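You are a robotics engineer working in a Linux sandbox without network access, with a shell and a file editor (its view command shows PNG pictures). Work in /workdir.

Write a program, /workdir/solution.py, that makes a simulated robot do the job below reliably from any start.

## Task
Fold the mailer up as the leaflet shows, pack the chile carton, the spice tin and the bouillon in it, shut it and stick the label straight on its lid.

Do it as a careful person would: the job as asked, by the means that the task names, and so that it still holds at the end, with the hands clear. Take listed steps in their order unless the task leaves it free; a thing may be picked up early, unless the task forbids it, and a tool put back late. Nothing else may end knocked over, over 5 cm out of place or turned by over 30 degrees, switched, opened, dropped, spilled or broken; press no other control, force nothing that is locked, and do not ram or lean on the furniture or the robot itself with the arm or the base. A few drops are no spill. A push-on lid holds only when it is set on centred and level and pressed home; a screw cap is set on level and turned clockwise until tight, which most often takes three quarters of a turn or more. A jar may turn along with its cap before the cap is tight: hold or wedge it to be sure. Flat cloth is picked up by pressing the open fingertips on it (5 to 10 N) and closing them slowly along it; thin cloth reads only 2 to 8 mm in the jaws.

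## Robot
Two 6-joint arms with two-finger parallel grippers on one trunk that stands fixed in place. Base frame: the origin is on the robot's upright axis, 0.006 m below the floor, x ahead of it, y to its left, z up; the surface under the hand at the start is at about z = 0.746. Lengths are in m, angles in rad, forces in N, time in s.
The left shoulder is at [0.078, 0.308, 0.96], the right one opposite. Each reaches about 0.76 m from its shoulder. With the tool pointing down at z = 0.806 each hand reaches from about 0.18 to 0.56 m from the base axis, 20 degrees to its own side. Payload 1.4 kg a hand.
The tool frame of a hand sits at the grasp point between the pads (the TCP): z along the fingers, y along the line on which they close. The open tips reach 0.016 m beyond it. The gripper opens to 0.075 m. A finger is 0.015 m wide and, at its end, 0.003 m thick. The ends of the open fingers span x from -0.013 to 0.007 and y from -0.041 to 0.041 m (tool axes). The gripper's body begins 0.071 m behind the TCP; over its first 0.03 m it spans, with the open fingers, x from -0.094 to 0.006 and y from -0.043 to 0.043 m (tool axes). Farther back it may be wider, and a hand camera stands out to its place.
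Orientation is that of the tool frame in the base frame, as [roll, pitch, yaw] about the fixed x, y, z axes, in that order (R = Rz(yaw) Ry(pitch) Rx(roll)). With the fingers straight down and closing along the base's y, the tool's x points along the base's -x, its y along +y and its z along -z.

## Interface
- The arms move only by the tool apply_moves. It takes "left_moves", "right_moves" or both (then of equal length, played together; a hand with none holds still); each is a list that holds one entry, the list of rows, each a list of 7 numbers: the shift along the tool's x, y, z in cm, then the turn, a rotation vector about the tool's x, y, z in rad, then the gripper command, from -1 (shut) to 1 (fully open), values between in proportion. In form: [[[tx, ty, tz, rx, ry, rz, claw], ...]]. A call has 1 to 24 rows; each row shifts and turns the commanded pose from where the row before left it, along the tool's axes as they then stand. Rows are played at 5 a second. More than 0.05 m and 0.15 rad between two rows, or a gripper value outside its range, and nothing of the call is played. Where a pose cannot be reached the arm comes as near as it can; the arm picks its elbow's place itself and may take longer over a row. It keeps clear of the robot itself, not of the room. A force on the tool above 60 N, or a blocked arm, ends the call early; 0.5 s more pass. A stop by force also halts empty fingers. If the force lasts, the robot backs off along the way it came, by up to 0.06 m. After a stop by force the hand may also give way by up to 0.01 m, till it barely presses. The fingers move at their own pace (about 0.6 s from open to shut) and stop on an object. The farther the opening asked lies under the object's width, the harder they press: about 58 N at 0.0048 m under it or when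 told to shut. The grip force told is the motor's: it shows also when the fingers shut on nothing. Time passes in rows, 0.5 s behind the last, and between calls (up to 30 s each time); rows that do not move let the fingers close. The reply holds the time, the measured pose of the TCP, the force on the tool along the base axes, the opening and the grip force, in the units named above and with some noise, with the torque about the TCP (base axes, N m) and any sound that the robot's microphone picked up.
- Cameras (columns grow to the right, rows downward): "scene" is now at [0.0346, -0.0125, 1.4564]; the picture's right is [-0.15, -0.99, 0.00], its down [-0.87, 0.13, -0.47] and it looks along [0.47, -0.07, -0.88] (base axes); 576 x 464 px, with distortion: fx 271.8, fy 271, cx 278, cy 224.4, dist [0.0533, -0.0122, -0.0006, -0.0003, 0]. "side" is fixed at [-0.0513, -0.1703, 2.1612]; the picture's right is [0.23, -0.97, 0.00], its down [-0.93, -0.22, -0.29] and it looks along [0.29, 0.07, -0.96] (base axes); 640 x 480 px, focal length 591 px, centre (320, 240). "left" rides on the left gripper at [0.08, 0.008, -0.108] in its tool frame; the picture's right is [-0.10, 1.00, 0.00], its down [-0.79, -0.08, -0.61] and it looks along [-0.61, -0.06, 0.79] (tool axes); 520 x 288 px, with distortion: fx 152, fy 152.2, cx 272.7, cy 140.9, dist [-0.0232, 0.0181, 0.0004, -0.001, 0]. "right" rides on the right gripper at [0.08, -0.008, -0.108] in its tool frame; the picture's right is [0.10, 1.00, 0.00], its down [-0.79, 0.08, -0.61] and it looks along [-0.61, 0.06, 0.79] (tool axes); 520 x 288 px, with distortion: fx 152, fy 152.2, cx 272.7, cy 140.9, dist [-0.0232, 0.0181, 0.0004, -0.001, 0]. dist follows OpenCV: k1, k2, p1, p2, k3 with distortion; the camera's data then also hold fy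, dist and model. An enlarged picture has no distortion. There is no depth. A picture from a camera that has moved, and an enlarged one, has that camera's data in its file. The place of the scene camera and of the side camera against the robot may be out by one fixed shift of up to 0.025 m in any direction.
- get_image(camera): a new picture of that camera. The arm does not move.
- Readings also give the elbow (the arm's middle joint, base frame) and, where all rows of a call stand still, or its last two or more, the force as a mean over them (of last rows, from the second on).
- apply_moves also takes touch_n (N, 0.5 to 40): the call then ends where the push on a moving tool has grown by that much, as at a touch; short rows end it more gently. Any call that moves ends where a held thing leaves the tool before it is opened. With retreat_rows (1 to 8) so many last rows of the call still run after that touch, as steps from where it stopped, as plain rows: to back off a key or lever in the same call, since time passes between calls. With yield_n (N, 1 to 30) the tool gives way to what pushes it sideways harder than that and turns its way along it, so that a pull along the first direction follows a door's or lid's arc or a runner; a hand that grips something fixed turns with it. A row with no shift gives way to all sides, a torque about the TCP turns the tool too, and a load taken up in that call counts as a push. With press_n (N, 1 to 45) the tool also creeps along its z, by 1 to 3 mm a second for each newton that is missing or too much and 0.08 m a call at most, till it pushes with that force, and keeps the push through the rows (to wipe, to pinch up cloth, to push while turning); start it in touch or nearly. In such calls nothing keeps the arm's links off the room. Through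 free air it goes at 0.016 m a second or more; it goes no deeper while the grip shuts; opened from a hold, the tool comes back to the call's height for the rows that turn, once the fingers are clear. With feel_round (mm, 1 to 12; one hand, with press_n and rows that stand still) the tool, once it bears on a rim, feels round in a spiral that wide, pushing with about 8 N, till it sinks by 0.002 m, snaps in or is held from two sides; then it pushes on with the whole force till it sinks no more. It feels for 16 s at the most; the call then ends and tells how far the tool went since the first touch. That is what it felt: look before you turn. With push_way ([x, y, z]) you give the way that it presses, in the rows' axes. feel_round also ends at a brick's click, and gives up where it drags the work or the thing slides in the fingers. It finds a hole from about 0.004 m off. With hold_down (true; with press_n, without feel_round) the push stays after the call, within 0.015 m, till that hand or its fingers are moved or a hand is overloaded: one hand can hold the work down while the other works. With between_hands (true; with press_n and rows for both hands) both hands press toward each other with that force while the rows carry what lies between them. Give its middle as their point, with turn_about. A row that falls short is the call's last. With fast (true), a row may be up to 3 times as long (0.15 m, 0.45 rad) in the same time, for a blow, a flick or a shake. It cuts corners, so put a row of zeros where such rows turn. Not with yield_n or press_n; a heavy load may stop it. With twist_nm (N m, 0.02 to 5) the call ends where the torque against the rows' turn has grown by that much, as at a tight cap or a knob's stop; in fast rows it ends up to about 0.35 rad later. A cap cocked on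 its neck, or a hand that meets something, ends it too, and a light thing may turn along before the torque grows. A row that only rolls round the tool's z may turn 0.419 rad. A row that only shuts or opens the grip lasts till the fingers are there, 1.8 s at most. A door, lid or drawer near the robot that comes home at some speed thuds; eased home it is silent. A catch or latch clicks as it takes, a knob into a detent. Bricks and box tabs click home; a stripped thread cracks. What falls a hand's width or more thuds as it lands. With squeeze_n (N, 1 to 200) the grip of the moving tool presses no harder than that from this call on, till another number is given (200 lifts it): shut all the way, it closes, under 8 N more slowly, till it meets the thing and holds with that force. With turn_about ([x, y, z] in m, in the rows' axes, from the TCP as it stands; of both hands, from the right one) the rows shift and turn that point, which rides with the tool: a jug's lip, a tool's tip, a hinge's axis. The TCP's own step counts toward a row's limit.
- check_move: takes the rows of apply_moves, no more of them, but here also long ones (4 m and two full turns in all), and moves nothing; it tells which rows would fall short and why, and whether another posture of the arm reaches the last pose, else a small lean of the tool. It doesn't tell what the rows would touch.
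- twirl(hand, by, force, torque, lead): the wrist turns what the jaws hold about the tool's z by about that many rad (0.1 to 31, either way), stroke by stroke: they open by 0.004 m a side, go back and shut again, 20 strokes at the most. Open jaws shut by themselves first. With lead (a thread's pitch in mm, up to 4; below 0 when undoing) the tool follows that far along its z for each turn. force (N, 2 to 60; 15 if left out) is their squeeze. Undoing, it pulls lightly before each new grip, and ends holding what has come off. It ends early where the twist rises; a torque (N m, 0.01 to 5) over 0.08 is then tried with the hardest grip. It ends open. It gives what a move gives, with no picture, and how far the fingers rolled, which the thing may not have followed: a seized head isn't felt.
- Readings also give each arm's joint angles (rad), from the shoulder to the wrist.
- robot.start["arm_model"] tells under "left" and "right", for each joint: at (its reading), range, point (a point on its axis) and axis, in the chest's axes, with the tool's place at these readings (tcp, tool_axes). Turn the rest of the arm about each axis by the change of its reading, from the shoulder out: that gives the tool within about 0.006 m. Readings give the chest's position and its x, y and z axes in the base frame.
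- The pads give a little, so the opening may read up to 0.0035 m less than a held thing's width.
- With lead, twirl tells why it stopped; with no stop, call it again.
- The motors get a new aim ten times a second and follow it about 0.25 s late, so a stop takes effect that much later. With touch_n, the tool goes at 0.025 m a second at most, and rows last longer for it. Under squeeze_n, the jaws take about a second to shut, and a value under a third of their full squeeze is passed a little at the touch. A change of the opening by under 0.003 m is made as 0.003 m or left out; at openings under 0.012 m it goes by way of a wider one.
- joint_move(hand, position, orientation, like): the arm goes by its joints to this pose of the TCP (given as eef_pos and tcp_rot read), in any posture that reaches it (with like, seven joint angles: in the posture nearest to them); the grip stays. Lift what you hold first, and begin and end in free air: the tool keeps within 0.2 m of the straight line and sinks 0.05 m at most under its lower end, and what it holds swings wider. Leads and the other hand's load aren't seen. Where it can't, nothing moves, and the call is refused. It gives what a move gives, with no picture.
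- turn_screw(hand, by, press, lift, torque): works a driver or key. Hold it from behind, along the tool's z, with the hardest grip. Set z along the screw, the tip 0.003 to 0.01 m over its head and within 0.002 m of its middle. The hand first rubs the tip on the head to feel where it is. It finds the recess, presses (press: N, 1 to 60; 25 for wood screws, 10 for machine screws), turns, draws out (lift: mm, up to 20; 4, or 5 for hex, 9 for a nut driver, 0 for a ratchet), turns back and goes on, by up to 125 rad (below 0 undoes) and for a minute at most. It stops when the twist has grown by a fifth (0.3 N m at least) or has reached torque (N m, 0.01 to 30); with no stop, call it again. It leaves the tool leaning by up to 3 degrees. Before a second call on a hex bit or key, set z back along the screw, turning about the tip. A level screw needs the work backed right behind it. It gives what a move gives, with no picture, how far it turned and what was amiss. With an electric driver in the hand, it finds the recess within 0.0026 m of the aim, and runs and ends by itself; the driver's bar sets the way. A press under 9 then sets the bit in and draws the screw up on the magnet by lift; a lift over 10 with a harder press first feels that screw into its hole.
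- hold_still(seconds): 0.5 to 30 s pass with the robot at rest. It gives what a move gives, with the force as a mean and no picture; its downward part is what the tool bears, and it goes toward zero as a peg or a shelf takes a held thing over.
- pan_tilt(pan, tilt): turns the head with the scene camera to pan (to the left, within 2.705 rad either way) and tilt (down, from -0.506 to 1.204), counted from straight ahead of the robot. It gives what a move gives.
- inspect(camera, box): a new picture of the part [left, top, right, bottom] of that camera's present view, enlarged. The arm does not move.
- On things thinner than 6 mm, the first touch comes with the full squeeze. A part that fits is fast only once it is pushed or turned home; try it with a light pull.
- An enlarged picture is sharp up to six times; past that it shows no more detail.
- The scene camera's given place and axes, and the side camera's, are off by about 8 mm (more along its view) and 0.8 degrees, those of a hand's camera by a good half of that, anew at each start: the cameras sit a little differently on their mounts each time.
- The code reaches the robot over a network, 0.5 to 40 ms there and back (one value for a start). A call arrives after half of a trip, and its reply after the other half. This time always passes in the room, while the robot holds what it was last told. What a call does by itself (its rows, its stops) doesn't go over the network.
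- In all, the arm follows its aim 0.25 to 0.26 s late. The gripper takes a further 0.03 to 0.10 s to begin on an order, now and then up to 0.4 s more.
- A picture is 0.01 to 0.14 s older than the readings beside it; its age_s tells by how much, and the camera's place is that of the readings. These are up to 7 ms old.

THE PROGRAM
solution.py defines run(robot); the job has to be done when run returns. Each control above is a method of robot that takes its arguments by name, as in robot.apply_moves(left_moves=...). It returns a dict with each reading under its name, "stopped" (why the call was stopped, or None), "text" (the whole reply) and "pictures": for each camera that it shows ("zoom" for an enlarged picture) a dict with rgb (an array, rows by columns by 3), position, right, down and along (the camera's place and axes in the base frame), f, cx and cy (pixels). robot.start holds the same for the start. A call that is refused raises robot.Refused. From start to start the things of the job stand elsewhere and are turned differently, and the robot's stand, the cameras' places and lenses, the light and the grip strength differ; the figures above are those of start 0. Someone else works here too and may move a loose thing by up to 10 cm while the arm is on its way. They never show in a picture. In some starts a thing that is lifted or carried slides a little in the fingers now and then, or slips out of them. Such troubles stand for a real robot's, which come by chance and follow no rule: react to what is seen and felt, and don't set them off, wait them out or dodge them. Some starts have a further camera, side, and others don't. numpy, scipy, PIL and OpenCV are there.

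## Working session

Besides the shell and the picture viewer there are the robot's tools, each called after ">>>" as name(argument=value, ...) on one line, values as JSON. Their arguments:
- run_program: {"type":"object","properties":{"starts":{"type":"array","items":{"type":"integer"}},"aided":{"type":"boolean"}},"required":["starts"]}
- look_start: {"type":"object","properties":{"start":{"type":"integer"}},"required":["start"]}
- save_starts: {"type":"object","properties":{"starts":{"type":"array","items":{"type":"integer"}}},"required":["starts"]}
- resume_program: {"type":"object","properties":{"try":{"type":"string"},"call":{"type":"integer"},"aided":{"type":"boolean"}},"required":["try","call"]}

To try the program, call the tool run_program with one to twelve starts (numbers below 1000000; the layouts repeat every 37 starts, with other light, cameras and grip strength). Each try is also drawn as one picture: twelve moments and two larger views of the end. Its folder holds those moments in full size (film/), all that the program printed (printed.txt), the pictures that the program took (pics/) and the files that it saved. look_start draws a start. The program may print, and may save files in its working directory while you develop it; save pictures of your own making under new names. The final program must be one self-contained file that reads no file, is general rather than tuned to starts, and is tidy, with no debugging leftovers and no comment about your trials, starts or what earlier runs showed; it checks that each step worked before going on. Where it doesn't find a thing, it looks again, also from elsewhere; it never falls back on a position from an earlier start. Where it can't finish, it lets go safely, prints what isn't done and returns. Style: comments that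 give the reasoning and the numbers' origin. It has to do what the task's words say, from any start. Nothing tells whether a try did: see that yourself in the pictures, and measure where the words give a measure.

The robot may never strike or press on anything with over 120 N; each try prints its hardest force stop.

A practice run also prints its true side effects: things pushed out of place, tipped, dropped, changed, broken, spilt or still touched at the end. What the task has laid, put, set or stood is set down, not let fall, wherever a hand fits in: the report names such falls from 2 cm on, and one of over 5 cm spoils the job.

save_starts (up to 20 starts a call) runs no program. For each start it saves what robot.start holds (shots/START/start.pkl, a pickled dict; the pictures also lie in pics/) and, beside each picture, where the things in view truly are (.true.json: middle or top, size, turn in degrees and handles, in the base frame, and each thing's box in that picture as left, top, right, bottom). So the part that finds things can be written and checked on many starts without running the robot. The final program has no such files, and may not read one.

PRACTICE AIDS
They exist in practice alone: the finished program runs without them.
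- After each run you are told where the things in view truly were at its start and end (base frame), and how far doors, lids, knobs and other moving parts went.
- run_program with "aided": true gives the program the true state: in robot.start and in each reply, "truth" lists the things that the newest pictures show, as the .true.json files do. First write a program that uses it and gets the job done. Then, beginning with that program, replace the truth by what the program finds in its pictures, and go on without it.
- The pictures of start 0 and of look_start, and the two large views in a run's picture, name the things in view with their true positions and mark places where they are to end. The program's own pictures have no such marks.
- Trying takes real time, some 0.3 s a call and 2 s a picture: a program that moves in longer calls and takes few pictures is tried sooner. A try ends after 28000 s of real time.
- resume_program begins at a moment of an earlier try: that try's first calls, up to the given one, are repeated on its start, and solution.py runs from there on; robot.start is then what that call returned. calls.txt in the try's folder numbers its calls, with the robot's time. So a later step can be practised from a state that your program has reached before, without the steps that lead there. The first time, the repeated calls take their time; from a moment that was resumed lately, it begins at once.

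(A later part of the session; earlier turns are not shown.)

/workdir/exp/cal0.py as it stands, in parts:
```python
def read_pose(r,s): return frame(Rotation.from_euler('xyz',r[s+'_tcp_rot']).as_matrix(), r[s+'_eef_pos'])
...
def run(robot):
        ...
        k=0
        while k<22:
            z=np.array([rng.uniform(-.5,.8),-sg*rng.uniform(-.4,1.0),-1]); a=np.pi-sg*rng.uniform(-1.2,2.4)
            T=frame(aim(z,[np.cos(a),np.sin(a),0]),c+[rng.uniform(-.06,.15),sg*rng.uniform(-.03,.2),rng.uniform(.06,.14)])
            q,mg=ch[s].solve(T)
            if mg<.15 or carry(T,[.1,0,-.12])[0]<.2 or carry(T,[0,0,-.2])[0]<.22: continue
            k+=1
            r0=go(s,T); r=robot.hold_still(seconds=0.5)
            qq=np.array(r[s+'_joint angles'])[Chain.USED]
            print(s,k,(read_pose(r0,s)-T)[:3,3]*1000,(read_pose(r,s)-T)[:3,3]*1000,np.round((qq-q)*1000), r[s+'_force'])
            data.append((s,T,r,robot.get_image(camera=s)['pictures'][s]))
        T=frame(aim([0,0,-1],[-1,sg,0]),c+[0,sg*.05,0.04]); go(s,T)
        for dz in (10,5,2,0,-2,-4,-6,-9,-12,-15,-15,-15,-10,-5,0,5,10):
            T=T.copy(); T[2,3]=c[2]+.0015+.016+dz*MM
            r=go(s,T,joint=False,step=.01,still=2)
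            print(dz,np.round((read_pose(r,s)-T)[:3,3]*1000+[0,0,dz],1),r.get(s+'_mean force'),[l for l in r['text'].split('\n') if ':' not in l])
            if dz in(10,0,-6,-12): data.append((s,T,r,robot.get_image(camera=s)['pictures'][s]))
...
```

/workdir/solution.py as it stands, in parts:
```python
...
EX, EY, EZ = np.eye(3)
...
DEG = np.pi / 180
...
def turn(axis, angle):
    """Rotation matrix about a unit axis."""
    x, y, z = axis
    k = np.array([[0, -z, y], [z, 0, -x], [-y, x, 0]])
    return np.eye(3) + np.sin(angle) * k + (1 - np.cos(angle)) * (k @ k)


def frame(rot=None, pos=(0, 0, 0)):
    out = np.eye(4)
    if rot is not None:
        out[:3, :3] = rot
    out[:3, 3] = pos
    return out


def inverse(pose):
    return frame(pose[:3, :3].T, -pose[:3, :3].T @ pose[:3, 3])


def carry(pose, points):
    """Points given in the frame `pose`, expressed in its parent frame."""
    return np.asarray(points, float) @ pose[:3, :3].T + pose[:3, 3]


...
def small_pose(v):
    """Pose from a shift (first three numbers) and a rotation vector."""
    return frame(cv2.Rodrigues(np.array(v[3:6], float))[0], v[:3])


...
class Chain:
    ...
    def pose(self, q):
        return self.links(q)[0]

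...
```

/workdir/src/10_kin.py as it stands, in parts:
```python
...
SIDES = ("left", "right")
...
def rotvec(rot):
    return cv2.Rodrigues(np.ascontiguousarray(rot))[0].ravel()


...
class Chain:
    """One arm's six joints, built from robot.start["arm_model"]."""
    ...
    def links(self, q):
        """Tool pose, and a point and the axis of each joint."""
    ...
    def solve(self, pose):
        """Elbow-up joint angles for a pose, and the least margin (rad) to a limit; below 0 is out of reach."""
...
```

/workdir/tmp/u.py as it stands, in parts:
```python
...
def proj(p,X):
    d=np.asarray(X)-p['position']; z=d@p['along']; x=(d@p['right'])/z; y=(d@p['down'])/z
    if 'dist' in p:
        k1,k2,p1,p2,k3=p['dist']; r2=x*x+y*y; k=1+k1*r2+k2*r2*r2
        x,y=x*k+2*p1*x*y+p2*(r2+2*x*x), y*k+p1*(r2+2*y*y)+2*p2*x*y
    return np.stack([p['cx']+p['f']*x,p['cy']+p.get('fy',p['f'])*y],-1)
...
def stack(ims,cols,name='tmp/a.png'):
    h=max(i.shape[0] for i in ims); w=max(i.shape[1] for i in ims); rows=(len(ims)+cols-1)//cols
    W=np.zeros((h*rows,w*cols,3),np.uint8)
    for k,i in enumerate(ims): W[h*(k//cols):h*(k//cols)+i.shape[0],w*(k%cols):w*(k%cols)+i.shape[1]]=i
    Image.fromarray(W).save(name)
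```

>>> run_program(starts=[6], aided=true)

```text
start 6: the program ran to its end; ended at 215 s after 186 calls; force stops 0; side effects: none; picture: runs/005_start6/film.png
truly, at the start (base frame, m): mailer middle [0.342, -0.028, 0.736], turned -97.0 degrees; chile carton middle [0.58, 0.225, 0.744], turned 132.0 degrees; mailer inside top [0.346, -0.029, 0.738], turned -97.0 degrees; spice tin middle [0.355, 0.407, 0.743], turned 123.0 degrees; bouillon middle [0.559, -0.257, 0.743], turned -155.0 degrees; label middle [0.518, -0.376, 0.81], turned -121.0 degrees; label feeder middle [0.547, -0.393, 0.772], turned -121.0 degrees; mailer right inner wall middle [0.317, -0.231, 0.736], turned to 0.0 degrees (shut 90.0, open 0.0); mailer right wall top middle [0.321, -0.197, 0.736], turned to 0.0 degrees (shut 90.0, open 0.0); mailer left inner wall middle [0.368, 0.174, 0.736], turned to 0.0 degrees (shut 90.0, open 0.0); mailer right outer wall middle [0.325, -0.162, 0.736], turned to 0.0 degrees (shut 90.0, open 0.0); mailer right back ear middle [0.422, -0.169, 0.736], turned to 0.0 degrees (shut 90.0, open 0.0); mailer left wall top middle [0.363, 0.14, 0.736], turned to 0.0 degrees (shut 90.0, open 0.0); mailer right front ear middle [0.23, -0.145, 0.736], turned to -0.0 degrees (shut 90.0, open 0.0)
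truly, at the end (base frame, m): mailer middle [0.342, -0.028, 0.736], turned -97.0 degrees; chile carton middle [0.58, 0.225, 0.744], turned 132.0 degrees; mailer inside top [0.346, -0.029, 0.738], turned -97.0 degrees; spice tin middle [0.355, 0.407, 0.743], turned 123.0 degrees; bouillon middle [0.559, -0.257, 0.743], turned -155.0 degrees; label middle [0.518, -0.376, 0.81], turned -121.0 degrees; mailer right inner wall middle [0.317, -0.231, 0.736], turned to -0.0 degrees (shut 90.0, open 0.0); mailer right wall top middle [0.321, -0.197, 0.736], turned to -0.0 degrees (shut 90.0, open 0.0); mailer right outer wall middle [0.325, -0.162, 0.736], turned to -0.0 degrees (shut 90.0, open 0.0); mailer left inner wall middle [0.367, 0.174, 0.736], turned to 0.0 degrees (shut 90.0, open 0.0); mailer right front ear middle [0.23, -0.145, 0.736], turned to -0.0 degrees (shut 90.0, open 0.0); mailer left wall top middle [0.363, 0.14, 0.736], turned to 0.0 degrees (shut 90.0, open 0.0); mailer right back ear middle [0.422, -0.169, 0.736], turned to 0.0 degrees (shut 90.0, open 0.0); label feeder middle [0.547, -0.393, 0.772], turned -121.0 degrees; mailer left front ear middle [0.262, 0.113, 0.736], turned to -0.0 degrees (shut 90.0, open 0.0); mailer left outer wall middle [0.359, 0.106, 0.736], turned to -0.0 degrees (shut 90.0, open 0.0)
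truly, parts that move: mailer right inner wall turns from 90 (shut) to 0 (open) degrees: 0 at the start, 0 to 0 on the way, -0 at the end; mailer right wall top turns from 90 (shut) to 0 (open) degrees: 0 at the start, 0 to 0 on the way, -0 at the end; mailer left inner wall turns from 90 (shut) to 0 (open) degrees: 0 at the start, 0 to 0 on the way, 0 at the end; mailer right outer wall turns from 90 (shut) to 0 (open) degrees: 0 at the start, 0 to 0 on the way, -0 at the end; mailer right back ear turns from 90 (shut) to 0 (open) degrees: 0 at the start, 0 to 0 on the way, 0 at the end; mailer left wall top turns from 90 (shut) to 0 (open) degrees: 0 at the start, 0 to 0 on the way, 0 at the end; mailer right front ear turns from 90 (shut) to 0 (open) degrees: -0 at the start, -0 to -0 on the way, -0 at the end; mailer left front ear turns from 90 (shut) to 0 (open) degrees: -0 at the start, -0 to -0 on the way, -0 at the end
```

```bash
cd /workdir; head -41 runs/005_start6/printed.txt | cut -c1-200; sed -n 63,80p runs/005_start6/printed.txt | cut -c1-200
```

```text
/workdir/runs/005_start6 True
left 1 [-6.6164  7.0788 -3.2661] [-2.4164  3.7788  1.6339] [  0. -19.  13.  14.  18.  -9.] [-3.6, 0.4, 0.8]
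left 2 [ 2.9654 -4.0296 -5.049 ] [ 0.4654 -1.4296 -7.649 ] [ -2.  26.  -7. -10. -11.  10.] [2.2, -1.3, -1.0]
left 3 [-0.5858 -0.5939 -0.759 ] [ 0.0142 -0.1939 -0.859 ] [ -5.  -5.  11. -12. -10.   8.] [-1.7, 1.0, -0.4]
left 4 [-0.6472  1.85   -8.094 ] [-0.0472  1.05   -7.594 ] [ -6.  24. -15.  19. -15. -14.] [2.2, -2.3, -0.7]
left 5 [ 5.1965 -8.2908  2.3162] [-1.1035 -1.8908  3.9162] [ -1. -20.  14.  -9. -15.  11.] [-3.3, 2.8, -0.9]
left 6 [-0.5934  6.0945 -7.8106] [-0.3934  1.3945 -7.0106] [  4.  27. -14.   9.  14. -11.] [2.9, 0.0, 1.1]
left 7 [-2.8941  1.2956 -8.7424] [-2.4941  1.5956 -8.6424] [ -6.  22.  -7.   9. -17.  11.] [1.1, -0.8, -0.3]
left 8 [6.7096 2.7283 3.4109] [2.5096 1.0283 5.8109] [  1. -28.  26. -18.  14. -14.] [-5.3, 1.8, -0.3]
left 9 [-13.166    1.2411 -11.034 ] [-3.566  -2.2589 -4.534 ] [ 6. 17. -8.  9. -9.  7.] [1.1, -0.5, -0.7]
left 10 [ 7.4883 -0.1892  0.1019] [1.0883 0.5108 3.3019] [  4. -25.  22. -18.  19.  -7.] [-4.7, 0.8, -0.3]
left 11 [-3.5769  2.4561 -9.2038] [-0.7769  0.8561 -7.1038] [ -6.  22.  -9.   8. -13.  11.] [2.1, -1.0, -0.6]
left 12 [ 0.5065 -5.2464  2.6257] [-2.3935 -2.5464  2.3257] [  6. -16.  15. -12. -14. -13.] [-2.6, 2.3, 0.0]
left 13 [-3.1515  3.5688 -9.116 ] [-1.4515  0.6688 -7.416 ] [  7.  26. -14.  18.  16.   9.] [1.2, -1.9, -0.5]
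left 14 [-5.3464 -4.7072 -9.7154] [-3.1464 -3.3072 -8.3154] [  7.  23. -11.  15. -10.  11.] [2.2, -1.9, -0.8]
left 15 [1.1257 1.5489 3.9843] [1.9257 0.8489 4.1843] [-11. -13.  15. -21. -16. -15.] [-1.3, 2.1, 0.3]
left 16 [6.9579 1.3052 3.3762] [2.6579 0.8052 3.7762] [  1. -20.  14. -15.  17.  17.] [-3.1, 1.3, 0.5]
left 17 [ -9.0697   0.7741 -16.6872] [ -6.8697   3.2741 -16.2872] [ -0.  26.   6.  10. -13. -12.] [1.2, -0.6, -0.4]
left 18 [ 0.1167  0.922  -7.0747] [-0.0833 -0.478  -6.5747] [  6.  24. -11.   5.  15.  15.] [1.2, -1.8, 0.0]
left 19 [ 1.6447  1.8519 -0.8785] [ 1.0447 -0.1481  0.6215] [  7. -17.  15. -26.  19.  21.] [-2.5, 0.8, -0.1]
left 20 [ 4.95   -4.5676  6.6628] [ 5.65   -4.5676  6.4628] [  5. -11.  -9. -11. -15. -10.] [-0.9, 0.1, 0.7]
left 21 [-5.6505 -2.1703  6.3193] [-4.3505 -0.9703  6.2193] [  3. -20.  11.  10. -13.  11.] [-2.1, 1.1, 0.1]
left 22 [ -2.8935   0.5118 -10.7254] [ 0.0065 -0.1882 -9.0254] [ -5.  30. -14.   8. -14.  11.] [2.4, -1.8, -1.6]
10 [ 4.5  2.6 18.2] [-1.08, 1.46, 0.75] []
5 [ 4.9  2.1 12.7] [-0.63, 1.49, 1.12] []
2 [ 5.2  1.7 10.3] [-1.02, 1.58, 1.03] []
0 [5.4 1.2 8.3] [-0.87, 1.37, 0.98] []
-2 [5.7 0.9 5.9] [-0.79, 1.04, 0.56] []
-4 [5.6 0.8 4.2] [-0.83, 1.47, 1.02] []
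-6 [5.9 0.8 2.3] [-0.46, 1.48, 0.91] []
-9 [6.3 0.4 2. ] [-0.87, 1.8, 2.19] []
-12 [6.3 0.4 1.9] [0.23, 1.52, 3.47] []
-15 [6.2 0.4 1.7] [-0.68, 2.46, 5.31] []
-15 [6.2 0.4 1.7] [-1.16, 2.46, 5.61] []
-15 [6.2 0.4 1.7] [-1.19, 2.48, 5.24] []
-10 [6.3 0.4 1.9] [-0.51, 1.33, 4.74] []
-5 [6.3 0.5 2.1] [0.07, 1.07, 4.54] []
0 [6.2 0.6 2.4] [-0.71, 0.46, 2.93] []
5 [5.8 1.  2.6] [0.11, 0.03, 1.48] []
10 [5.6 1.3 2.9] [0.62, -0.44, 0.48] []
right 1 [ 0.5693 -4.6734  3.3341] [ 4.6693 -1.5734  5.6341] [ -2. -14. -12.  11.  14. -12.] [0.1, 0.4, 0.9]
10 [ 3.  -1.8 16.1] [-0.87, -1.41, 0.89] []
5 [ 4.9  0.  12.7] [-1.04, -0.82, 0.85] []
2 [ 4.9 -0.1  9.3] [-0.89, -0.94, 1.32] []
0 [5.7 0.7 8.2] [-0.64, -0.83, 1.18] []
-2 [5.5 0.6 6. ] [-0.88, -0.77, 1.21] []
-4 [5.7 0.6 4. ] [-0.49, -0.69, 0.88] []
-6 [6.  0.8 2. ] [-0.62, -0.48, 1.08] []
-9 [6.4 1.6 0.7] [-0.3, -0.79, 1.53] []
-12 [6.5 1.5 0.4] [0.05, -1.44, 2.86] []
-15 [6.8 1.5 0.1] [-0.31, -1.54, 5.09] []
-15 [6.7 1.5 0.1] [-0.56, -1.5, 4.95] []
-15 [6.7 1.5 0.1] [-0.54, -1.64, 5.3] []
-10 [6.8 1.5 0.4] [-0.23, -1.33, 4.55] []
-5 [6.3 1.5 0.7] [0.68, -0.33, 3.65] []
0 [6.1 1.2 1.1] [1.07, 0.0, 3.11] []
5 [5.9 0.5 1.6] [1.39, 0.54, 1.93] []
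10 [ 0.3 -3.8  3.2] [1.24, 0.31, -0.78] []
```

```bash
cd /workdir; cat > tmp/t.py <<'E'
from u import *
st,data=pickle.load(open('runs/005_start6/cal.pkl','rb'))
half=[(0,-119),(5,-120),(9,-124),(10.5,-129.5),(100,-129.5),(100,-128),(138,-125),(162,-113),(162,-73),(159,-70.5),(100,-69.5),(103,-68),(166,-68),(166,-64),(235,-61)]
half=half+[(x,-y) for x,y in half[:3:-1]]+[(92,129.5),(92,133),(104,136),(115,144),(130,162),(146,187),(146,235),(92,253),(92,259),(86,259),(86,296),(84.5,303.7),(80,310),(73.7,314.5),(66,316),(0,316)]
P=np.array(half+[(-x,y) for x,y in half[::-1]])/1000
a=np.radians(-97); R=np.array([[np.cos(a),-np.sin(a)],[np.sin(a),np.cos(a)]])
X=np.c_[P@R.T+[.342,-.028],np.full(len(P),.7378)]
ims=[]
for d in data[:9]:
    im=d[3]['rgb'].copy()
    XX=np.concatenate([np.linspace(a,b,8) for a,b in zip(X,X[1:])]); XX=XX[(XX-d[3]['position'])@d[3]['along']>.04]
    for u in proj(d[3],XX): cv2.circle(im,tuple(np.clip(u,-999,999).astype(int)),0,(255,255,0),-1)
    ims.append(im)
stack(ims,3)
E
python3 tmp/t.py
```

```text
(no output)
```

View /workdir/tmp/a.png

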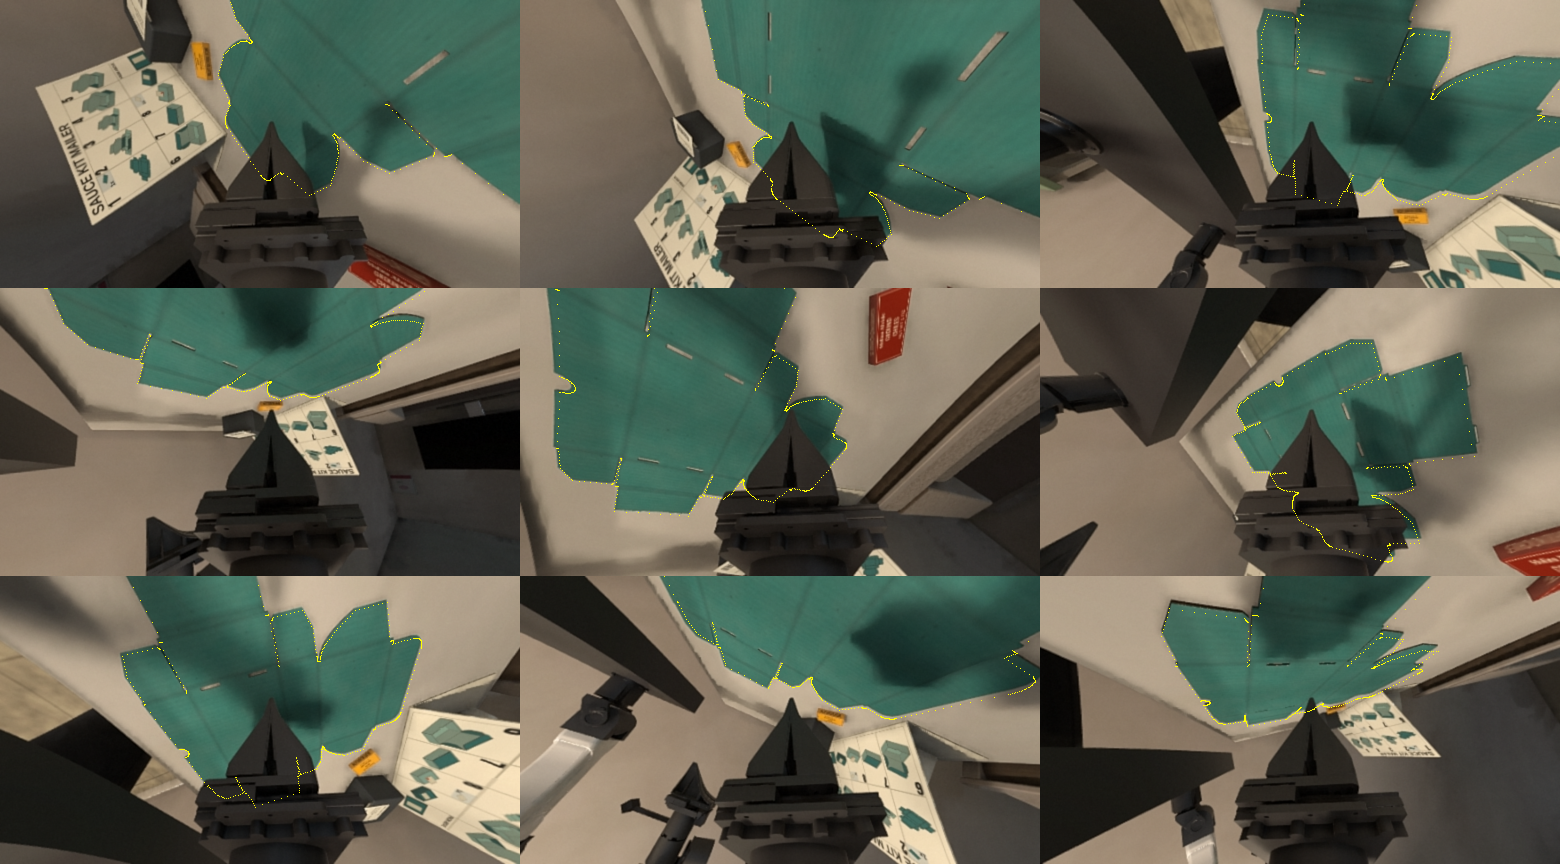

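```bash
cd /workdir; cat > src/20_see.py <<'E'
# ------------------------------------------------------------------ pictures

class View:
    """A picture with its camera. `pose` may be replaced by a better one than the camera told."""

    def __init__(self, picture):
        self.rgb = picture["rgb"].astype(np.float32)
        axes = np.column_stack([picture[key] for key in ("right", "down", "along")])
        self.told = frame(Rotation.from_matrix(axes).as_matrix(), picture["position"])
        self.pose = self.told
        self.focal = np.array([picture["f"], picture.get("fy", picture["f"])])
        self.centre = np.array([picture["cx"], picture["cy"]]) - 0.5     # pixel centres lie at halves
        self.dist = np.array(picture.get("dist", np.zeros(5)), float)
        self.size = np.array(self.rgb.shape[1::-1])

    def project(self, points, pose=None):
        """Pixels of points; those behind or far beside the camera fall outside the picture."""
        local = carry(inverse(self.pose if pose is None else pose), points)
        depth = np.maximum(local[..., 2], 0.3 * np.hypot(local[..., 0], local[..., 1]) + 1e-9)
        x, y = local[..., 0] / depth, local[..., 1] / depth
        k1, k2, p1, p2, k3 = self.dist
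        r2 = x * x + y * y
        gain = 1 + r2 * (k1 + r2 * (k2 + r2 * k3))
        bent = [x * gain + 2 * p1 * x * y + p2 * (r2 + 2 * x * x), y * gain + p1 * (r2 + 2 * y * y) + 2 * p2 * x * y]
        return np.stack(bent, -1) * self.focal + self.centre

    def rays(self, pixels):
        """Directions in the base frame, scaled to a depth of one."""
        flat = ((np.asarray(pixels, float) - self.centre) / self.focal).reshape(-1, 1, 2)
        flat = cv2.undistortPointsIter(flat, np.eye(3), self.dist, None, None, (cv2.TERM_CRITERIA_COUNT, 30, 0))[:, 0]
        return np.column_stack([flat, np.ones(len(flat))]) @ self.pose[:3, :3].T

    def at_height(self, pixels, z):
        rays = self.rays(pixels)
        return self.pose[:3, 3] + rays * ((z - self.pose[2, 3]) / rays[:, 2:])

    def shows(self, pixels, border=1):
        return np.all((pixels >= border) & (pixels <= self.size - 1 - border), axis=-1)

    def sample(self, pixels, image=None):
        """Bilinear values at a rows x columns x 2 array of pixels."""
        pixels = np.clip(pixels, -9, 9999).astype(np.float32)
        return cv2.remap(self.rgb if image is None else image, pixels[..., 0], pixels[..., 1], cv2.INTER_LINEAR)


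E
cat > tmp/fitc.py <<'E'
from u import *
import sys; sys.path.insert(0,'/workdir')
from solution import *
half=[(0,-119),(5,-120),(9,-124),(10.5,-129.5),(100,-129.5),(100,-128),(138,-125),(162,-113),(162,-73),(159,-70.5),(166,-68),(166,-64),(235,-61)]
half=half+[(x,-y) for x,y in half[:3:-1]]+[(92,129.5),(92,133),(104,136),(115,144),(130,162),(146,187),(146,235),(92,253),(92,259),(86,259),(86,296),(84.5,303.7),(80,310),(73.7,314.5),(66,316),(0,316)]
half=np.array(half)/1000
def samples(half):
    X=[];N=[];I=[]
    for sg in (1,-1):
        for i,(a,b) in enumerate(zip(half,half[1:])):
            L=np.linalg.norm(b-a)
            if L<.011: continue
            n=np.array([(b-a)[1],-(b-a)[0]])/L
            for t in np.arange(.004,L-.003,.004)/L:
                p=a+(b-a)*t
                if p[0]>.23 and .018<abs(p[1])<.052: continue
                X.append([sg*p[0],p[1],.0015]);N.append([sg*n[0],n[1],0]);I.append((i,t))
    return np.array(X),np.array(N),np.array(I)
def edges(v,X,N,reach):
    Tn=np.cross(N,EZ)
    u=v.project(X); t=v.project(X+Tn*1e-3)-u; n=np.c_[-t[:,1],t[:,0]]; n/=np.linalg.norm(n,axis=1)[:,None]+1e-12
    n*=np.sign(((v.project(X+N*1e-3)-u)*n).sum(1))[:,None]
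    s=np.arange(-reach-3,reach+3.1,.5)
    px=u[:,None]+s[None,:,None]*n[:,None]
    c=v.sample(px); g=c[...,1]-c[...,0]; ch=g/(c[...,1]+c[...,0]+8)
    sc=ch[:,:-12]-ch[:,12:]+ (ch[:,4:-8]-ch[:,8:-4])
    k=sc.argmax(1); r=np.arange(len(k))
    w=np.stack([g[r,k+j] for j in range(13)],1); hi=w[:,:2].mean(1); lo=w[:,-2:].mean(1)
    f=np.clip((w-lo[:,None])/(hi-lo+1e-6)[:,None],0,1); off=s[k]+(f.sum(1)-.5)*.5
    ok=v.shows(px[r,k])&v.shows(px[r,k+12])&(ch[r,k]>.18)&(ch[r,k+12]<.08)&(c[r,k+12,0]>1.5*c[r,k,0])
    return ok,u+off[:,None]*n,n
if __name__=='__main__':
    run=sys.argv[1]
    st,data=pickle.load(open(run+'/cal.pkl','rb'))
    tr={t['name']:t for t in st['truth']}; d=np.array(tr['mailer right inner wall']['handles'][0])-tr['mailer left inner wall']['handles'][0]
    M=frame(turn(EZ,np.arctan2(d[1],d[0])),tr['mailer']['centre'])
    X0,N0,I=samples(half); X=carry(M,X0); N=N0@M[:3,:3].T
    out=[]
    for s,T,r,p in data:
        v=View(p); b=v.rgb.reshape(-1,3); b=b[b.sum(1)>np.percentile(b.sum(1),90)]; v.rgb=v.rgb*(np.median(b[:,1])/np.median(b,0))
        for reach in (14,8,4,3):
            ok,u,n=edges(v,X,N,reach)
            f=lambda x:np.r_[((v.project(X[ok],v.told@small_pose(x))-u[ok])*n[ok]).sum(1),x*3]
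            so=least_squares(f,np.zeros(6),loss='soft_l1',f_scale=.3,x_scale=.01); v.pose=v.told@small_pose(so.x)
        Rd=read_pose(r,s); tip=carry(Rd,[0,0,.016]); e=carry(v.pose@inverse(v.told),tip)-tip
        out.append((s,T,r,v,ok,u,n))
        if len(sys.argv)>2: print(s,ok.sum(),np.round(np.median(abs(so.fun)),2),np.round(so.x[:3]*1000,1),np.round(so.x[3:]/DEG,2),np.round(e*1000,1))
    for o in out:o[3].rgb=None
    pickle.dump((st,M,X0,N0,I,out),open(run+'/fit.pkl','wb'))
E
./mk exp/cal0.py; python3 tmp/fitc.py runs/005_start6 v
```

```text
left 133 0.17 [ 2.2 -2.6 -1.4] [-1.14 -0.84  0.52] [-0.6  0.7  0.8]
left 122 0.14 [ 1.8 -3.2  0.8] [-1.14 -0.56  0.47] [ 0.3 -0.2 -1.1]
left 227 0.14 [0.6 0.7 2.8] [-0.81  0.63  0.59] [ 2.  -4.1 -1.2]
left 216 0.13 [ 0.3 -0.3 -1.6] [-0.88 -0.4   0.62] [-1.3  0.2  2. ]
left 222 0.19 [-2.9 -0.9  1.4] [-1.17  0.4   0.22] [-0.4 -3.1 -0.8]
left 223 0.15 [-0.3 -3.2  2.3] [-1.37 -0.18  1.16] [ 0.4 -2.  -1.7]
left 240 0.15 [-1.2  1.7  1.2] [-0.23  0.49  0.31] [-0.8 -2.5  0.2]
left 179 0.14 [ 4.2 -0.4  2.5] [-0.35 -0.73  1.2 ] [ 2.7 -2.1 -1.4]
left 278 0.16 [-1.1  2.8 -0.5] [-0.67 -0.11  1.09] [-2.  -1.1  4.1]
left 186 0.14 [ 0.9 -3.1  1.1] [-1.52 -0.38  1.16] [ 1.2 -0.7 -0.8]
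left 190 0.12 [-0.3  3.  -0.7] [-0.14  0.35  0.74] [-1.5 -1.2  2.9]
left 138 0.13 [-2.5 -1.6 -2.3] [-1.16 -0.16 -0.08] [-1.9 -3.1  1.4]
left 219 0.12 [-1.   2.   0.3] [-0.35 -0.14  1.18] [-1.5 -1.3  2.4]
left 214 0.13 [0.5 4.1 0.6] [-0.44 -0.01  0.98] [-2.7 -2.8  3.6]
left 151 0.13 [ 1.9 -0.3 -1.6] [-0.76 -0.94 -0.33] [-0.2  0.5  2.2]
left 150 0.16 [ 0.3 -2.1 -2. ] [-1.33 -0.49  0.59] [-0.3  0.5  2.2]
left 162 0.15 [-0.7 -3.2 -2.3] [-0.91 -0.52  0.19] [-2.2 -2.1  0.2]
left 230 0.17 [-2.  -1.5 -1.1] [-1.01 -0.28  0.85] [-1.8 -1.3  1.8]
left 249 0.13 [-0.   1.4  0.5] [-0.19 -0.2   1.49] [ 0.1 -0.8  1.8]
left 148 0.14 [ 3.  -1.8 -3.1] [-1.01 -1.36  0.07] [-0.4 -0.3  3.1]
left 154 0.18 [ 1.1 -3.1 -2.1] [-0.85 -0.86 -0.1 ] [-1.7 -1.6  0.7]
left 235 0.13 [-1.2  1.9 -2.3] [-0.07  0.6   0.37] [-1.6 -0.5  2.6]
left 176 0.17 [ 0.1 -2.8  1.6] [-1.19  0.33  0.5 ] [ 1.6 -0.3 -1.3]
left 174 0.19 [-0.3 -2.7  1.6] [-1.19  0.33  0.48] [ 1.4 -0.6 -1.2]
left 174 0.18 [ 0.2 -2.7  1.8] [-1.2   0.33  0.49] [ 1.9 -0.5 -1.3]
left 174 0.18 [-0.  -2.6  1.6] [-1.19  0.32  0.48] [ 1.6 -0.6 -1.2]
left 174 0.18 [-0.  -2.7  2.1] [-1.22  0.33  0.48] [ 1.8 -0.8 -1.6]
left 174 0.19 [-0.1 -2.9  3.1] [-1.42  0.36  0.48] [ 2.4 -1.5 -2.2]
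right 187 0.18 [ 0.3 -1.8 10. ] [-1.64 -1.11 -2.27] [  2.6  -3.3 -10.1]
right 229 0.17 [-7.9  8.5  1.6] [ 2.17  0.26 -1.94] [ 7.9 -2.3 -1.3]
right 260 0.14 [-6.6  1.   5. ] [ 2.3   1.05 -1.36] [ 6.2 -0.1 -4.8]
right 193 0.19 [-5.2  7.2  7.1] [ 2.33  0.11 -1.39] [ 5.6  3.3 -5.3]
right 174 0.22 [-0.5  2.1  8.4] [-0.97 -1.11 -2.55] [ 4.  -6.2 -7.4]
right 218 0.16 [-5.5 -0.   7. ] [ 1.98  1.75 -0.23] [ 5.1  3.6 -5.4]
right 173 0.21 [0.3 1.  8.5] [-1.68 -0.86 -2.34] [ 3.5 -7.9 -6.1]
right 246 0.23 [-11.2   4.6   2.4] [ 2.51  1.49 -1.36] [ 7.3 -1.4 -3.3]
right 115 0.12 [-5.8 -0.3 11.9] [-0.84 -0.87 -3.09] [  4.4  -6.5 -12.8]
right 116 0.14 [-2.8 -3.9  5.4] [-1.23  0.37 -3.83] [ 2.1 -4.9 -3.2]
right 136 0.15 [ 1.5 -3.2  8.4] [-0.71 -1.35 -2.62] [ 2.8 -1.5 -8.4]
right 141 0.25 [-2.9 -0.3 11. ] [ 0.69 -1.66 -2.72] [  8.1  -0.  -10.8]
right 205 0.2 [-8.   6.1  4.3] [ 2.34 -0.07 -1.64] [ 7.4 -2.4 -5.2]
right 147 0.2 [-3.3  5.   5.2] [ 1.56  0.29 -3.19] [ 5.3 -1.9 -1.7]
right 82 0.14 [1.4 3.6 2.2] [-1.14 -1.3  -3.32] [ 5.9 -4.4  1.5]
right 202 0.15 [-10.2   5.4   4.6] [ 2.06 -0.15 -2.88] [11.4 -2.8 -2.5]
right 156 0.13 [-6.6  1.2  1.4] [ 2.62  1.44 -0.6 ] [ 3.2 -1.6 -5.3]
right 141 0.15 [-10.9   1.6   4.4] [ 2.4   2.18 -2.15] [ 7.9 -1.2 -2.6]
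right 211 0.19 [-6.4  7.1  4.4] [ 1.7  -0.24 -2.82] [ 8.  -3.  -3.1]
right 159 0.16 [-0.8  4.7  7. ] [ 1.02 -1.17 -2.19] [ 4.8 -1.2 -6.7]
right 176 0.26 [-3.7  5.4  6.1] [ 1.2  -0.86 -2.42] [ 5.6 -3.6 -6.1]
right 166 0.21 [-11.5   2.5   4.6] [ 2.04  2.8  -1.61] [ 6.4  0.  -2.2]
right 182 0.16 [-9.9  4.6  4.3] [ 2.2  -0.14 -2.81] [ 9.5 -5.9 -3.5]
right 181 0.18 [-10.    5.    4.5] [ 2.15 -0.16 -2.81] [ 9.9 -5.5 -3.2]
right 183 0.17 [-10.1   4.8   4.4] [ 2.14 -0.15 -2.83] [ 9.9 -5.7 -3.3]
right 180 0.18 [-10.1   5.1   4.2] [ 2.19 -0.15 -2.82] [ 9.9 -5.7 -3. ]
right 181 0.18 [-10.1   4.7   5.2] [ 2.01 -0.19 -2.83] [10.5 -5.2 -3.8]
right 183 0.16 [-10.    4.4   5.6] [ 2.   -0.19 -2.81] [10.3 -5.2 -4.4]
```

```bash
cd /workdir; cat > tmp/reg.py <<'E'
from fitc import *
st,M,X0,N0,I,out=pickle.load(open(sys.argv[1]+'/fit.pkl','rb'))
def torque(c,q):
    T,P,A=c.links(q)
    ms=[(1,1.4,(P[1]+P[2])/2),(2,1.0,(P[2]+P[3])/2),(3,.46,P[4]),(4,.35,carry(T,[-.044,0,-.16])),(5,.7,carry(T,[-.04,0,-.08]))]
    return np.array([sum(A[j]@np.cross(p-P[j],[0,0,-9.81*m]) for k,m,p in ms if k>=j) for j in range(6)])
for s in SIDES:
    c=Chain(st['arm_model'][s],np.array([0,0,.96])); D=[o for o in out if o[0]==s][:23]
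    rows=[]
    for _,T,r,v,*_2 in D:
        Rd=read_pose(r,s); q=c.solve(Rd)[0]; qc=c.solve(T)[0]
        rows.append((Rd,q,qc,torque(c,q),v))
    def errs(x): return np.array([c.solve(v.pose@small_pose(x)@inverse(v.told)@Rd)[0]-q for Rd,q,qc,t,v in rows])
    Q=np.array([r[1] for r in rows]); TQ=np.array([r[3] for r in rows]); S=np.sign(np.array([r[2]-r[1] for r in rows]))
    for name,F in (('const',lambda j:[]),('tq',lambda j:[TQ[:,j]]),('tq+dir',lambda j:[TQ[:,j],S[:,j]]),('tq+sgn',lambda j:[TQ[:,j],np.tanh(TQ[:,j]/.1)]),('tq+sgn+q',lambda j:[TQ[:,j],np.tanh(TQ[:,j]/.1),Q[:,j]]),('tq+sgn+dir',lambda j:[TQ[:,j],np.tanh(TQ[:,j]/.1),S[:,j]])):
        def res(x,full=False):
            E=errs(x); R=[];C=[]
            for j in range(6):
                A=np.column_stack([np.ones(len(E))]+F(j)); co=np.linalg.lstsq(A,E[:,j],rcond=1e-3)[0]; R.append(E[:,j]-A@co);C.append(co)
            if full: return np.array(R),np.array(C)
            return np.r_[np.ravel(R),x[:3]*.5,x[3:]*.25]
        so=least_squares(res,np.zeros(6),x_scale=.01); R,C=res(so.x,True)
        print(s,name,np.round(R.std(1)*1000,1),np.round(so.x*1000,1))
    print(np.round(C*1000,1).T)
    if s=='right':
        E=errs(so.x)
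        for j in (3,4,5):
            o=np.argsort(TQ[:,j]); print(j,' '.join(f'{a:.2f}:{b*1000:.0f}{"+" if d>0 else "-"}' for a,b,d in zip(TQ[o,j],E[o,j],S[o,j])))
E
python3 tmp/reg.py runs/005_start6
```

```text
left const [3.9 7.3 9.3 8.4 3.8 5.5] [-0.8  0.8 -0.7  5.3  0.4  5.9]
left tq [4.3 6.8 8.9 6.7 3.9 5.1] [-0.9  1.2 -0.4  4.6  0.8  5.5]
left tq+dir [4.1 6.5 8.9 6.6 3.8 4.7] [-0.7  1.  -0.   4.5  1.2  5.7]
left tq+sgn [4.3 6.8 8.9 6.4 3.8 5. ] [-0.9  1.2 -0.4  4.6  1.1  5.5]
left tq+sgn+q [3.7 6.3 8.8 6.2 3.7 5. ] [-0.9  0.5 -0.1  6.2  0.5  5.5]
left tq+sgn+dir [4.1 6.5 8.9 6.3 3.7 4.7] [-0.7  1.   0.   4.5  1.4  5.6]
[[  8.6 -17.5  22.5 -27.7  11.8  -3.2]
 [  0.    2.3  -5.8   7.4 -15.4   1.7]
 [  0.  -17.5  22.5   4.6   2.9  16.5]
 [ -1.2  -2.9  -1.3   0.7  -1.3  -1.7]]
right const [ 9.1  5.7 12.4  8.3  4.1 10.1] [ 1.3 -4.1 -2.9  1.3  0.7  1.5]
right tq [ 9.1  5.7 12.   8.   4.2  9.6] [ 1.3 -4.1 -2.6  0.7  0.8  1.5]
right tq+dir [ 7.9  5.4 11.7  8.   4.1  9.3] [ 1.3 -3.8 -2.9  1.   0.8  1.5]
right tq+sgn [ 9.1  5.7 12.1  7.9  4.2  9.6] [ 1.3 -4.1 -2.6  0.7  0.7  1.4]
right tq+sgn+q [5.  5.  9.2 6.5 3.3 7. ] [ 1.6 -1.2 -5.3  0.2  1.5  1.6]
right tq+sgn+dir [ 7.9  5.4 11.7  7.9  4.   9.3] [ 1.3 -3.8 -2.9  1.   0.8  1.4]
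[[  6.9  13.8 -21.6  37.5  35.4 -29.1]
 [  0.    0.9  -0.4  -0.3  15.8  -3.1]
 [  0.   13.8 -21.6  -3.3  -3.4 -30.4]
 [ -3.9  -1.7   5.4  -0.6  -0.3   1. ]]
3 -0.55:36+ -0.38:37+ -0.31:46- -0.28:35+ -0.25:40+ -0.23:37+ -0.16:34- -0.14:51+ -0.08:43- 0.01:51- 0.16:33- 0.17:39- 0.33:25- 0.43:29- 0.45:37+ 0.58:39- 0.65:29- 0.65:36- 0.69:37+ 0.76:31+ 1.04:51- 1.14:14- 1.16:40-
4 -0.29:29+ -0.27:31+ -0.21:39+ -0.10:34+ -0.09:40+ -0.08:31+ -0.07:42+ -0.01:39- 0.02:33+ 0.03:37- 0.13:30- 0.16:38+ 0.18:32- 0.20:36- 0.21:34+ 0.22:33+ 0.24:39- 0.25:35- 0.25:37+ 0.26:45- 0.34:42- 0.36:34- 0.41:32-
5 -0.02:-24+ -0.02:-24- -0.01:-19+ -0.01:-11- -0.01:-38+ -0.01:-30- -0.01:-23- -0.01:-15+ -0.01:-31+ -0.01:-28- -0.00:-33- -0.00:-34- -0.00:-22+ -0.00:-32+ 0.00:-40+ 0.00:-32+ 0.00:-38- 0.00:-32- 0.00:-20+ 0.01:-25- 0.01:-47+ 0.01:-6+ 0.01:-42-
```

```bash
cd /workdir; cat > tmp/reg2.py <<'E'
from fitc import *
import itertools
st,M,X0,N0,I,out=pickle.load(open(sys.argv[1]+'/fit.pkl','rb'))
def torque(c,q):
    T,P,A=c.links(q)
    ms=[(1,1.4,(P[1]+P[2])/2),(2,1.0,(P[2]+P[3])/2),(3,.46,P[4]),(4,.35,carry(T,[-.044,0,-.16])),(5,.7,carry(T,[-.04,0,-.08]))]
    return np.array([sum(A[j]@np.cross(p-P[j],[0,0,-9.81*m]) for k,m,p in ms if k>=j) for j in range(6)])
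for s in SIDES:
    c=Chain(st['arm_model'][s],np.array([0,0,.96])); D=[o for o in out if o[0]==s][:23]
    Y=[];G=[]
    for _,T,r,v,*_2 in D:
        Rd=read_pose(r,s); q=c.solve(Rd)[0]; qc=c.solve(T)[0]; tq=torque(c,q); S=np.sign(qc-q)
        tip=carry(Rd,[0,0,.016]); E=v.pose@inverse(v.told)
        Y.append(np.r_[carry(E,tip)-tip,rotvec(E[:3,:3])*.15])
        _,P,A=c.links(q); rot=lambda a,p:np.r_[np.cross(a,tip-p),a*.15]; tr=lambda a:np.r_[a,0,0,0]
        J=np.array([rot(a,p) for a,p in zip(A,P)]); dq=q-[.4*(1),.6,1.7,.5,1.57,0]
        Rs=[np.eye(3)]
        for a,d in zip(c.axes,q-c.zero): Rs.append(Rs[-1]@turn(a,d))
        g={'off':J*.03,'cam':np.array([tr(a)*.004 for a in v.told[:3,:3].T]+[rot(a,v.told[:3,3])*.008 for a in v.told[:3,:3].T]+[tr(a)*.001 for a in np.eye(3)]),
           'lin':J*dq[:,None]*.015,'quad':J*dq[:,None]**2*.01,'dir':J*S[:,None]*.004,'tq':J*tq[:,None]*np.array([0,.002,.002,.01,.01,.01])[:,None],'sgn':J*np.tanh(tq/.1)[:,None]*.004,
           'axes':np.array([rot(a,p)*.01 for R,p in zip(Rs,P) for a in R.T]),'len':np.array([tr(a)*.002 for R in Rs for a in R.T])}
        for k in (1,2,3,4,6): g[f'h{k}']=np.r_[J*np.sin(k*q)[:,None],J*np.cos(k*q)[:,None]]*.01
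        G.append(g)
    Y=np.array(Y)
    def score(keys):
        A=np.array([np.concatenate([g[k] for k in keys]).T for g in G]); best=None
        B=A.reshape(-1,A.shape[2]); y=Y.ravel()
        for sg in (.0001,.0002,.0003,.0005,.0008,.0012):
            K=B@B.T+sg**2*np.eye(len(y)); ll=.5*y@np.linalg.solve(K,y)+.5*np.linalg.slogdet(K)[1]
            if best is None or ll<best[0]: best=(ll,sg,np.linalg.inv(K))
        Ki=best[2]; al=Ki@y; loo=np.array([np.linalg.solve(Ki[6*i:6*i+6,6*i:6*i+6],al[6*i:6*i+6]) for i in range(len(Y))])
        return round(best[0],1),best[1],np.round(np.sqrt((loo**2).mean(0))*1000,2)
    keys=['off','cam']; print(s,keys,score(keys))
    for it in range(5):
        r=sorted((score(keys+[k])[0],k) for k in G[0] if k not in keys); keys.append(r[0][1]); print(keys[2:],score(keys),[(float(a),b) for a,b in r[1:3]])
E
python3 tmp/reg2.py runs/005_start6
```

```text
left ['off', 'cam'] (np.float64(-877.5), 0.0008, array([0.95, 1.05, 1.13, 0.51, 0.62, 0.77]))
['axes'] (np.float64(-892.3), 0.0008, array([0.99, 0.89, 0.73, 0.49, 0.49, 0.61])) [(-887.7, 'dir'), (-883.4, 'len')]
['axes', 'dir'] (np.float64(-911.1), 0.0005, array([0.77, 0.79, 0.61, 0.32, 0.45, 0.43])) [(-903.1, 'tq'), (-898.6, 'quad')]
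['axes', 'dir', 'tq'] (np.float64(-920.8), 0.0005, array([0.8 , 0.78, 0.37, 0.28, 0.36, 0.41])) [(-916.4, 'len'), (-914.1, 'h1')]
['axes', 'dir', 'tq', 'sgn'] (np.float64(-918.9), 0.0005, array([0.84, 0.79, 0.39, 0.29, 0.34, 0.4 ])) [(-917.2, 'len'), (-916.2, 'quad')]
['axes', 'dir', 'tq', 'sgn', 'len'] (np.float64(-915.9), 0.0005, array([0.85, 0.8 , 0.44, 0.26, 0.32, 0.41])) [(-914.4, 'quad'), (-913.6, 'lin')]
right ['off', 'cam'] (np.float64(-816.4), 0.0012, array([1.5 , 1.83, 1.29, 0.77, 0.76, 0.68]))
['len'] (np.float64(-837.9), 0.0012, array([1.07, 1.64, 1.36, 0.68, 0.73, 0.69])) [(-835.0, 'h1'), (-831.5, 'lin')]
['len', 'dir'] (np.float64(-858.1), 0.0008, array([0.83, 0.96, 1.38, 0.72, 0.68, 0.52])) [(-857.3, 'axes'), (-842.8, 'sgn')]
['len', 'dir', 'axes'] (np.float64(-877.8), 0.0005, array([0.78, 0.86, 0.58, 0.61, 0.68, 0.43])) [(-860.3, 'sgn'), (-859.4, 'h1')]
['len', 'dir', 'axes', 'sgn'] (np.float64(-886.7), 0.0005, array([0.75, 0.77, 0.57, 0.69, 0.5 , 0.38])) [(-884.6, 'tq'), (-879.2, 'h1')]
['len', 'dir', 'axes', 'sgn', 'tq'] (np.float64(-886.1), 0.0005, array([0.8 , 0.72, 0.59, 0.71, 0.42, 0.38])) [(-881.7, 'lin'), (-881.3, 'h1')]
```

```bash
cd /workdir; cat > tmp/reg3.py <<'E'
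from fitc import *
st,M,X0,N0,I,out=pickle.load(open(sys.argv[1]+'/fit.pkl','rb'))
for s in SIDES:
    c=Chain(st['arm_model'][s],np.array([0,0,.96])); D=[o for o in out if o[0]==s]
    E=[];TQ=[]
    for _,T,r,v,*_2 in D:
        Rd=read_pose(r,s); q=c.solve(Rd)[0]; qc=c.solve(T)[0]; _,P,A=c.links(q)
        TQ.append([a@(np.cross(Rd[:3,3]-p,r[s+'_force'])+r[s+'_torque']) for a,p in zip(A,P)]); E.append(q-qc)
    E=np.array(E);TQ=np.array(TQ)
    for j in range(6):
        k=np.polyfit(E[:,j],TQ[:,j],1); e=E[:22,j]*1000
        print(s,j,k,np.std(TQ[:,j]-np.polyval(k,E[:,j])).round(3),'band',np.round([e[e>0].mean(),e[e>0].std(),e[e<0].mean(),e[e<0].std()],1))
    print(np.round(inverse(Rd)@v.told,4)[:3], q-np.array(r[s+'_joint angles'])[Chain.USED])
# outline residuals per segment and intrinsics
from scipy.sparse import lil_matrix
segs=sorted(set(I[:,0].astype(int))); si=np.array([segs.index(int(i)) for i in I[:,0]]); ns=len(segs)
def res(x):
    R=[]; d=x[:ns][si]*(1-I[:,1])+x[ns:2*ns][si]*I[:,1]; X=carry(M,X0+N0*d[:,None])
    for k,(s,T,r,v,ok,u,n) in enumerate(out):
        c=x[2*ns+4*SIDES.index(s):][:4]; p=v.project(X[ok],v.pose@small_pose(x[2*ns+8+6*k:][:6])); w=(p-v.centre)
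        p=p+w*c[0]+c[1:3]*150+w*(w**2).sum(1)[:,None]/150**2*c[3]
        R.append(((p-u[ok])*n[ok]).sum(1))
    return np.concatenate(R+[x[:2*ns]*300])
so=least_squares(res,np.zeros(2*ns+8+6*len(out)),loss='soft_l1',f_scale=.3,x_scale=.001,max_nfev=8)
print(np.median(abs(so.fun)),so.x[2*ns:2*ns+8])
for k,i in enumerate(segs): print(half[i]*1000,half[i+1]*1000,np.round(so.x[[k,ns+k]]*1000,1))
E
python3 tmp/reg3.py runs/005_start6
```

```text
left 0 [27.3216  0.0443] 0.353 band [ 4.2  2.2 -4.6  2.7]
left 1 [-3.2782  0.044 ] 0.388 band [ 25.    2.9 -17.2   6.1]
left 2 [51.5623  0.1964] 0.366 band [ 13.8   5.  -11.    3.2]
left 3 [-11.2009   0.2273] 0.501 band [ 11.1   4.8 -15.2   4.8]
left 4 [ 2.0293 -0.0065] 0.136 band [ 16.5   2.  -13.    2.2]
left 5 [ 3.0212 -0.0224] 0.059 band [ 11.5   3.6 -11.6   2.9]
[[-0.099  -0.7877 -0.6081  0.0787]
 [ 0.9951 -0.0776 -0.0615  0.0083]
 [ 0.0012 -0.6112  0.7915 -0.1069]] [-0.0001  0.      0.0004  0.0009  0.0022  0.0002]
right 0 [3.577  0.0243] 0.396 band [ 3.4  1.7 -3.3  1.4]
right 1 [0.1531 0.0333] 0.492 band [ 23.8   7.6 -18.8   3.6]
right 2 [57.4554  0.3282] 0.433 band [ 10.    6.2 -11.7   5.2]
right 3 [-16.266    0.2618] 0.545 band [ 9.7  5.6 -7.7  4.2]
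right 4 [0.7315 0.0119] 0.141 band [ 14.    2.2 -11.    3.6]
right 5 [ 1.6735 -0.0179] 0.064 band [11.8  2.7 -9.1  2. ]
[[ 0.0973 -0.7867 -0.6096  0.0798]
 [ 0.9953  0.0765  0.0601 -0.0084]
 [-0.0006 -0.6126  0.7904 -0.108 ]] [-0.0004 -0.0003 -0.0006  0.0015  0.0001  0.0001]
0.09531253518484242 [-0.0034  0.0012 -0.0001 -0.0006 -0.0016  0.0008  0.0006 -0.0003]
[  10.5 -129.5] [ 100.  -129.5] [-0.1 -0.1]
[ 100. -128.] [ 138. -125.] [-0.7 -0.1]
[ 138. -125.] [ 162. -113.] [-0.2 -0.9]
[ 162. -113.] [162. -73.] [0.6 0.5]
[166. -64.] [235. -61.] [-0.4 -0.6]
[235. -61.] [235.  61.] [-0.3 -0.3]
[235.  61.] [166.  64.] [-0.4 -0.2]
[162.  73.] [162. 113.] [0.4 0.4]
[162. 113.] [138. 125.] [-0.9 -0.3]
[138. 125.] [100. 128.] [-0.  -0.6]
[ 92. 133.] [104. 136.] [-0.8  0.2]
[104. 136.] [115. 144.] [-0.2  1.3]
[115. 144.] [130. 162.] [0.8 1.3]
[130. 162.] [146. 187.] [ 1.1 -0. ]
[146. 187.] [146. 235.] [-0.1  0. ]
[146. 235.] [ 92. 253.] [-0.6  0.1]
[ 86. 259.] [ 86. 296.] [1.1 1.1]
[ 66. 316.] [  0. 316.] [0.9 0.9]
```

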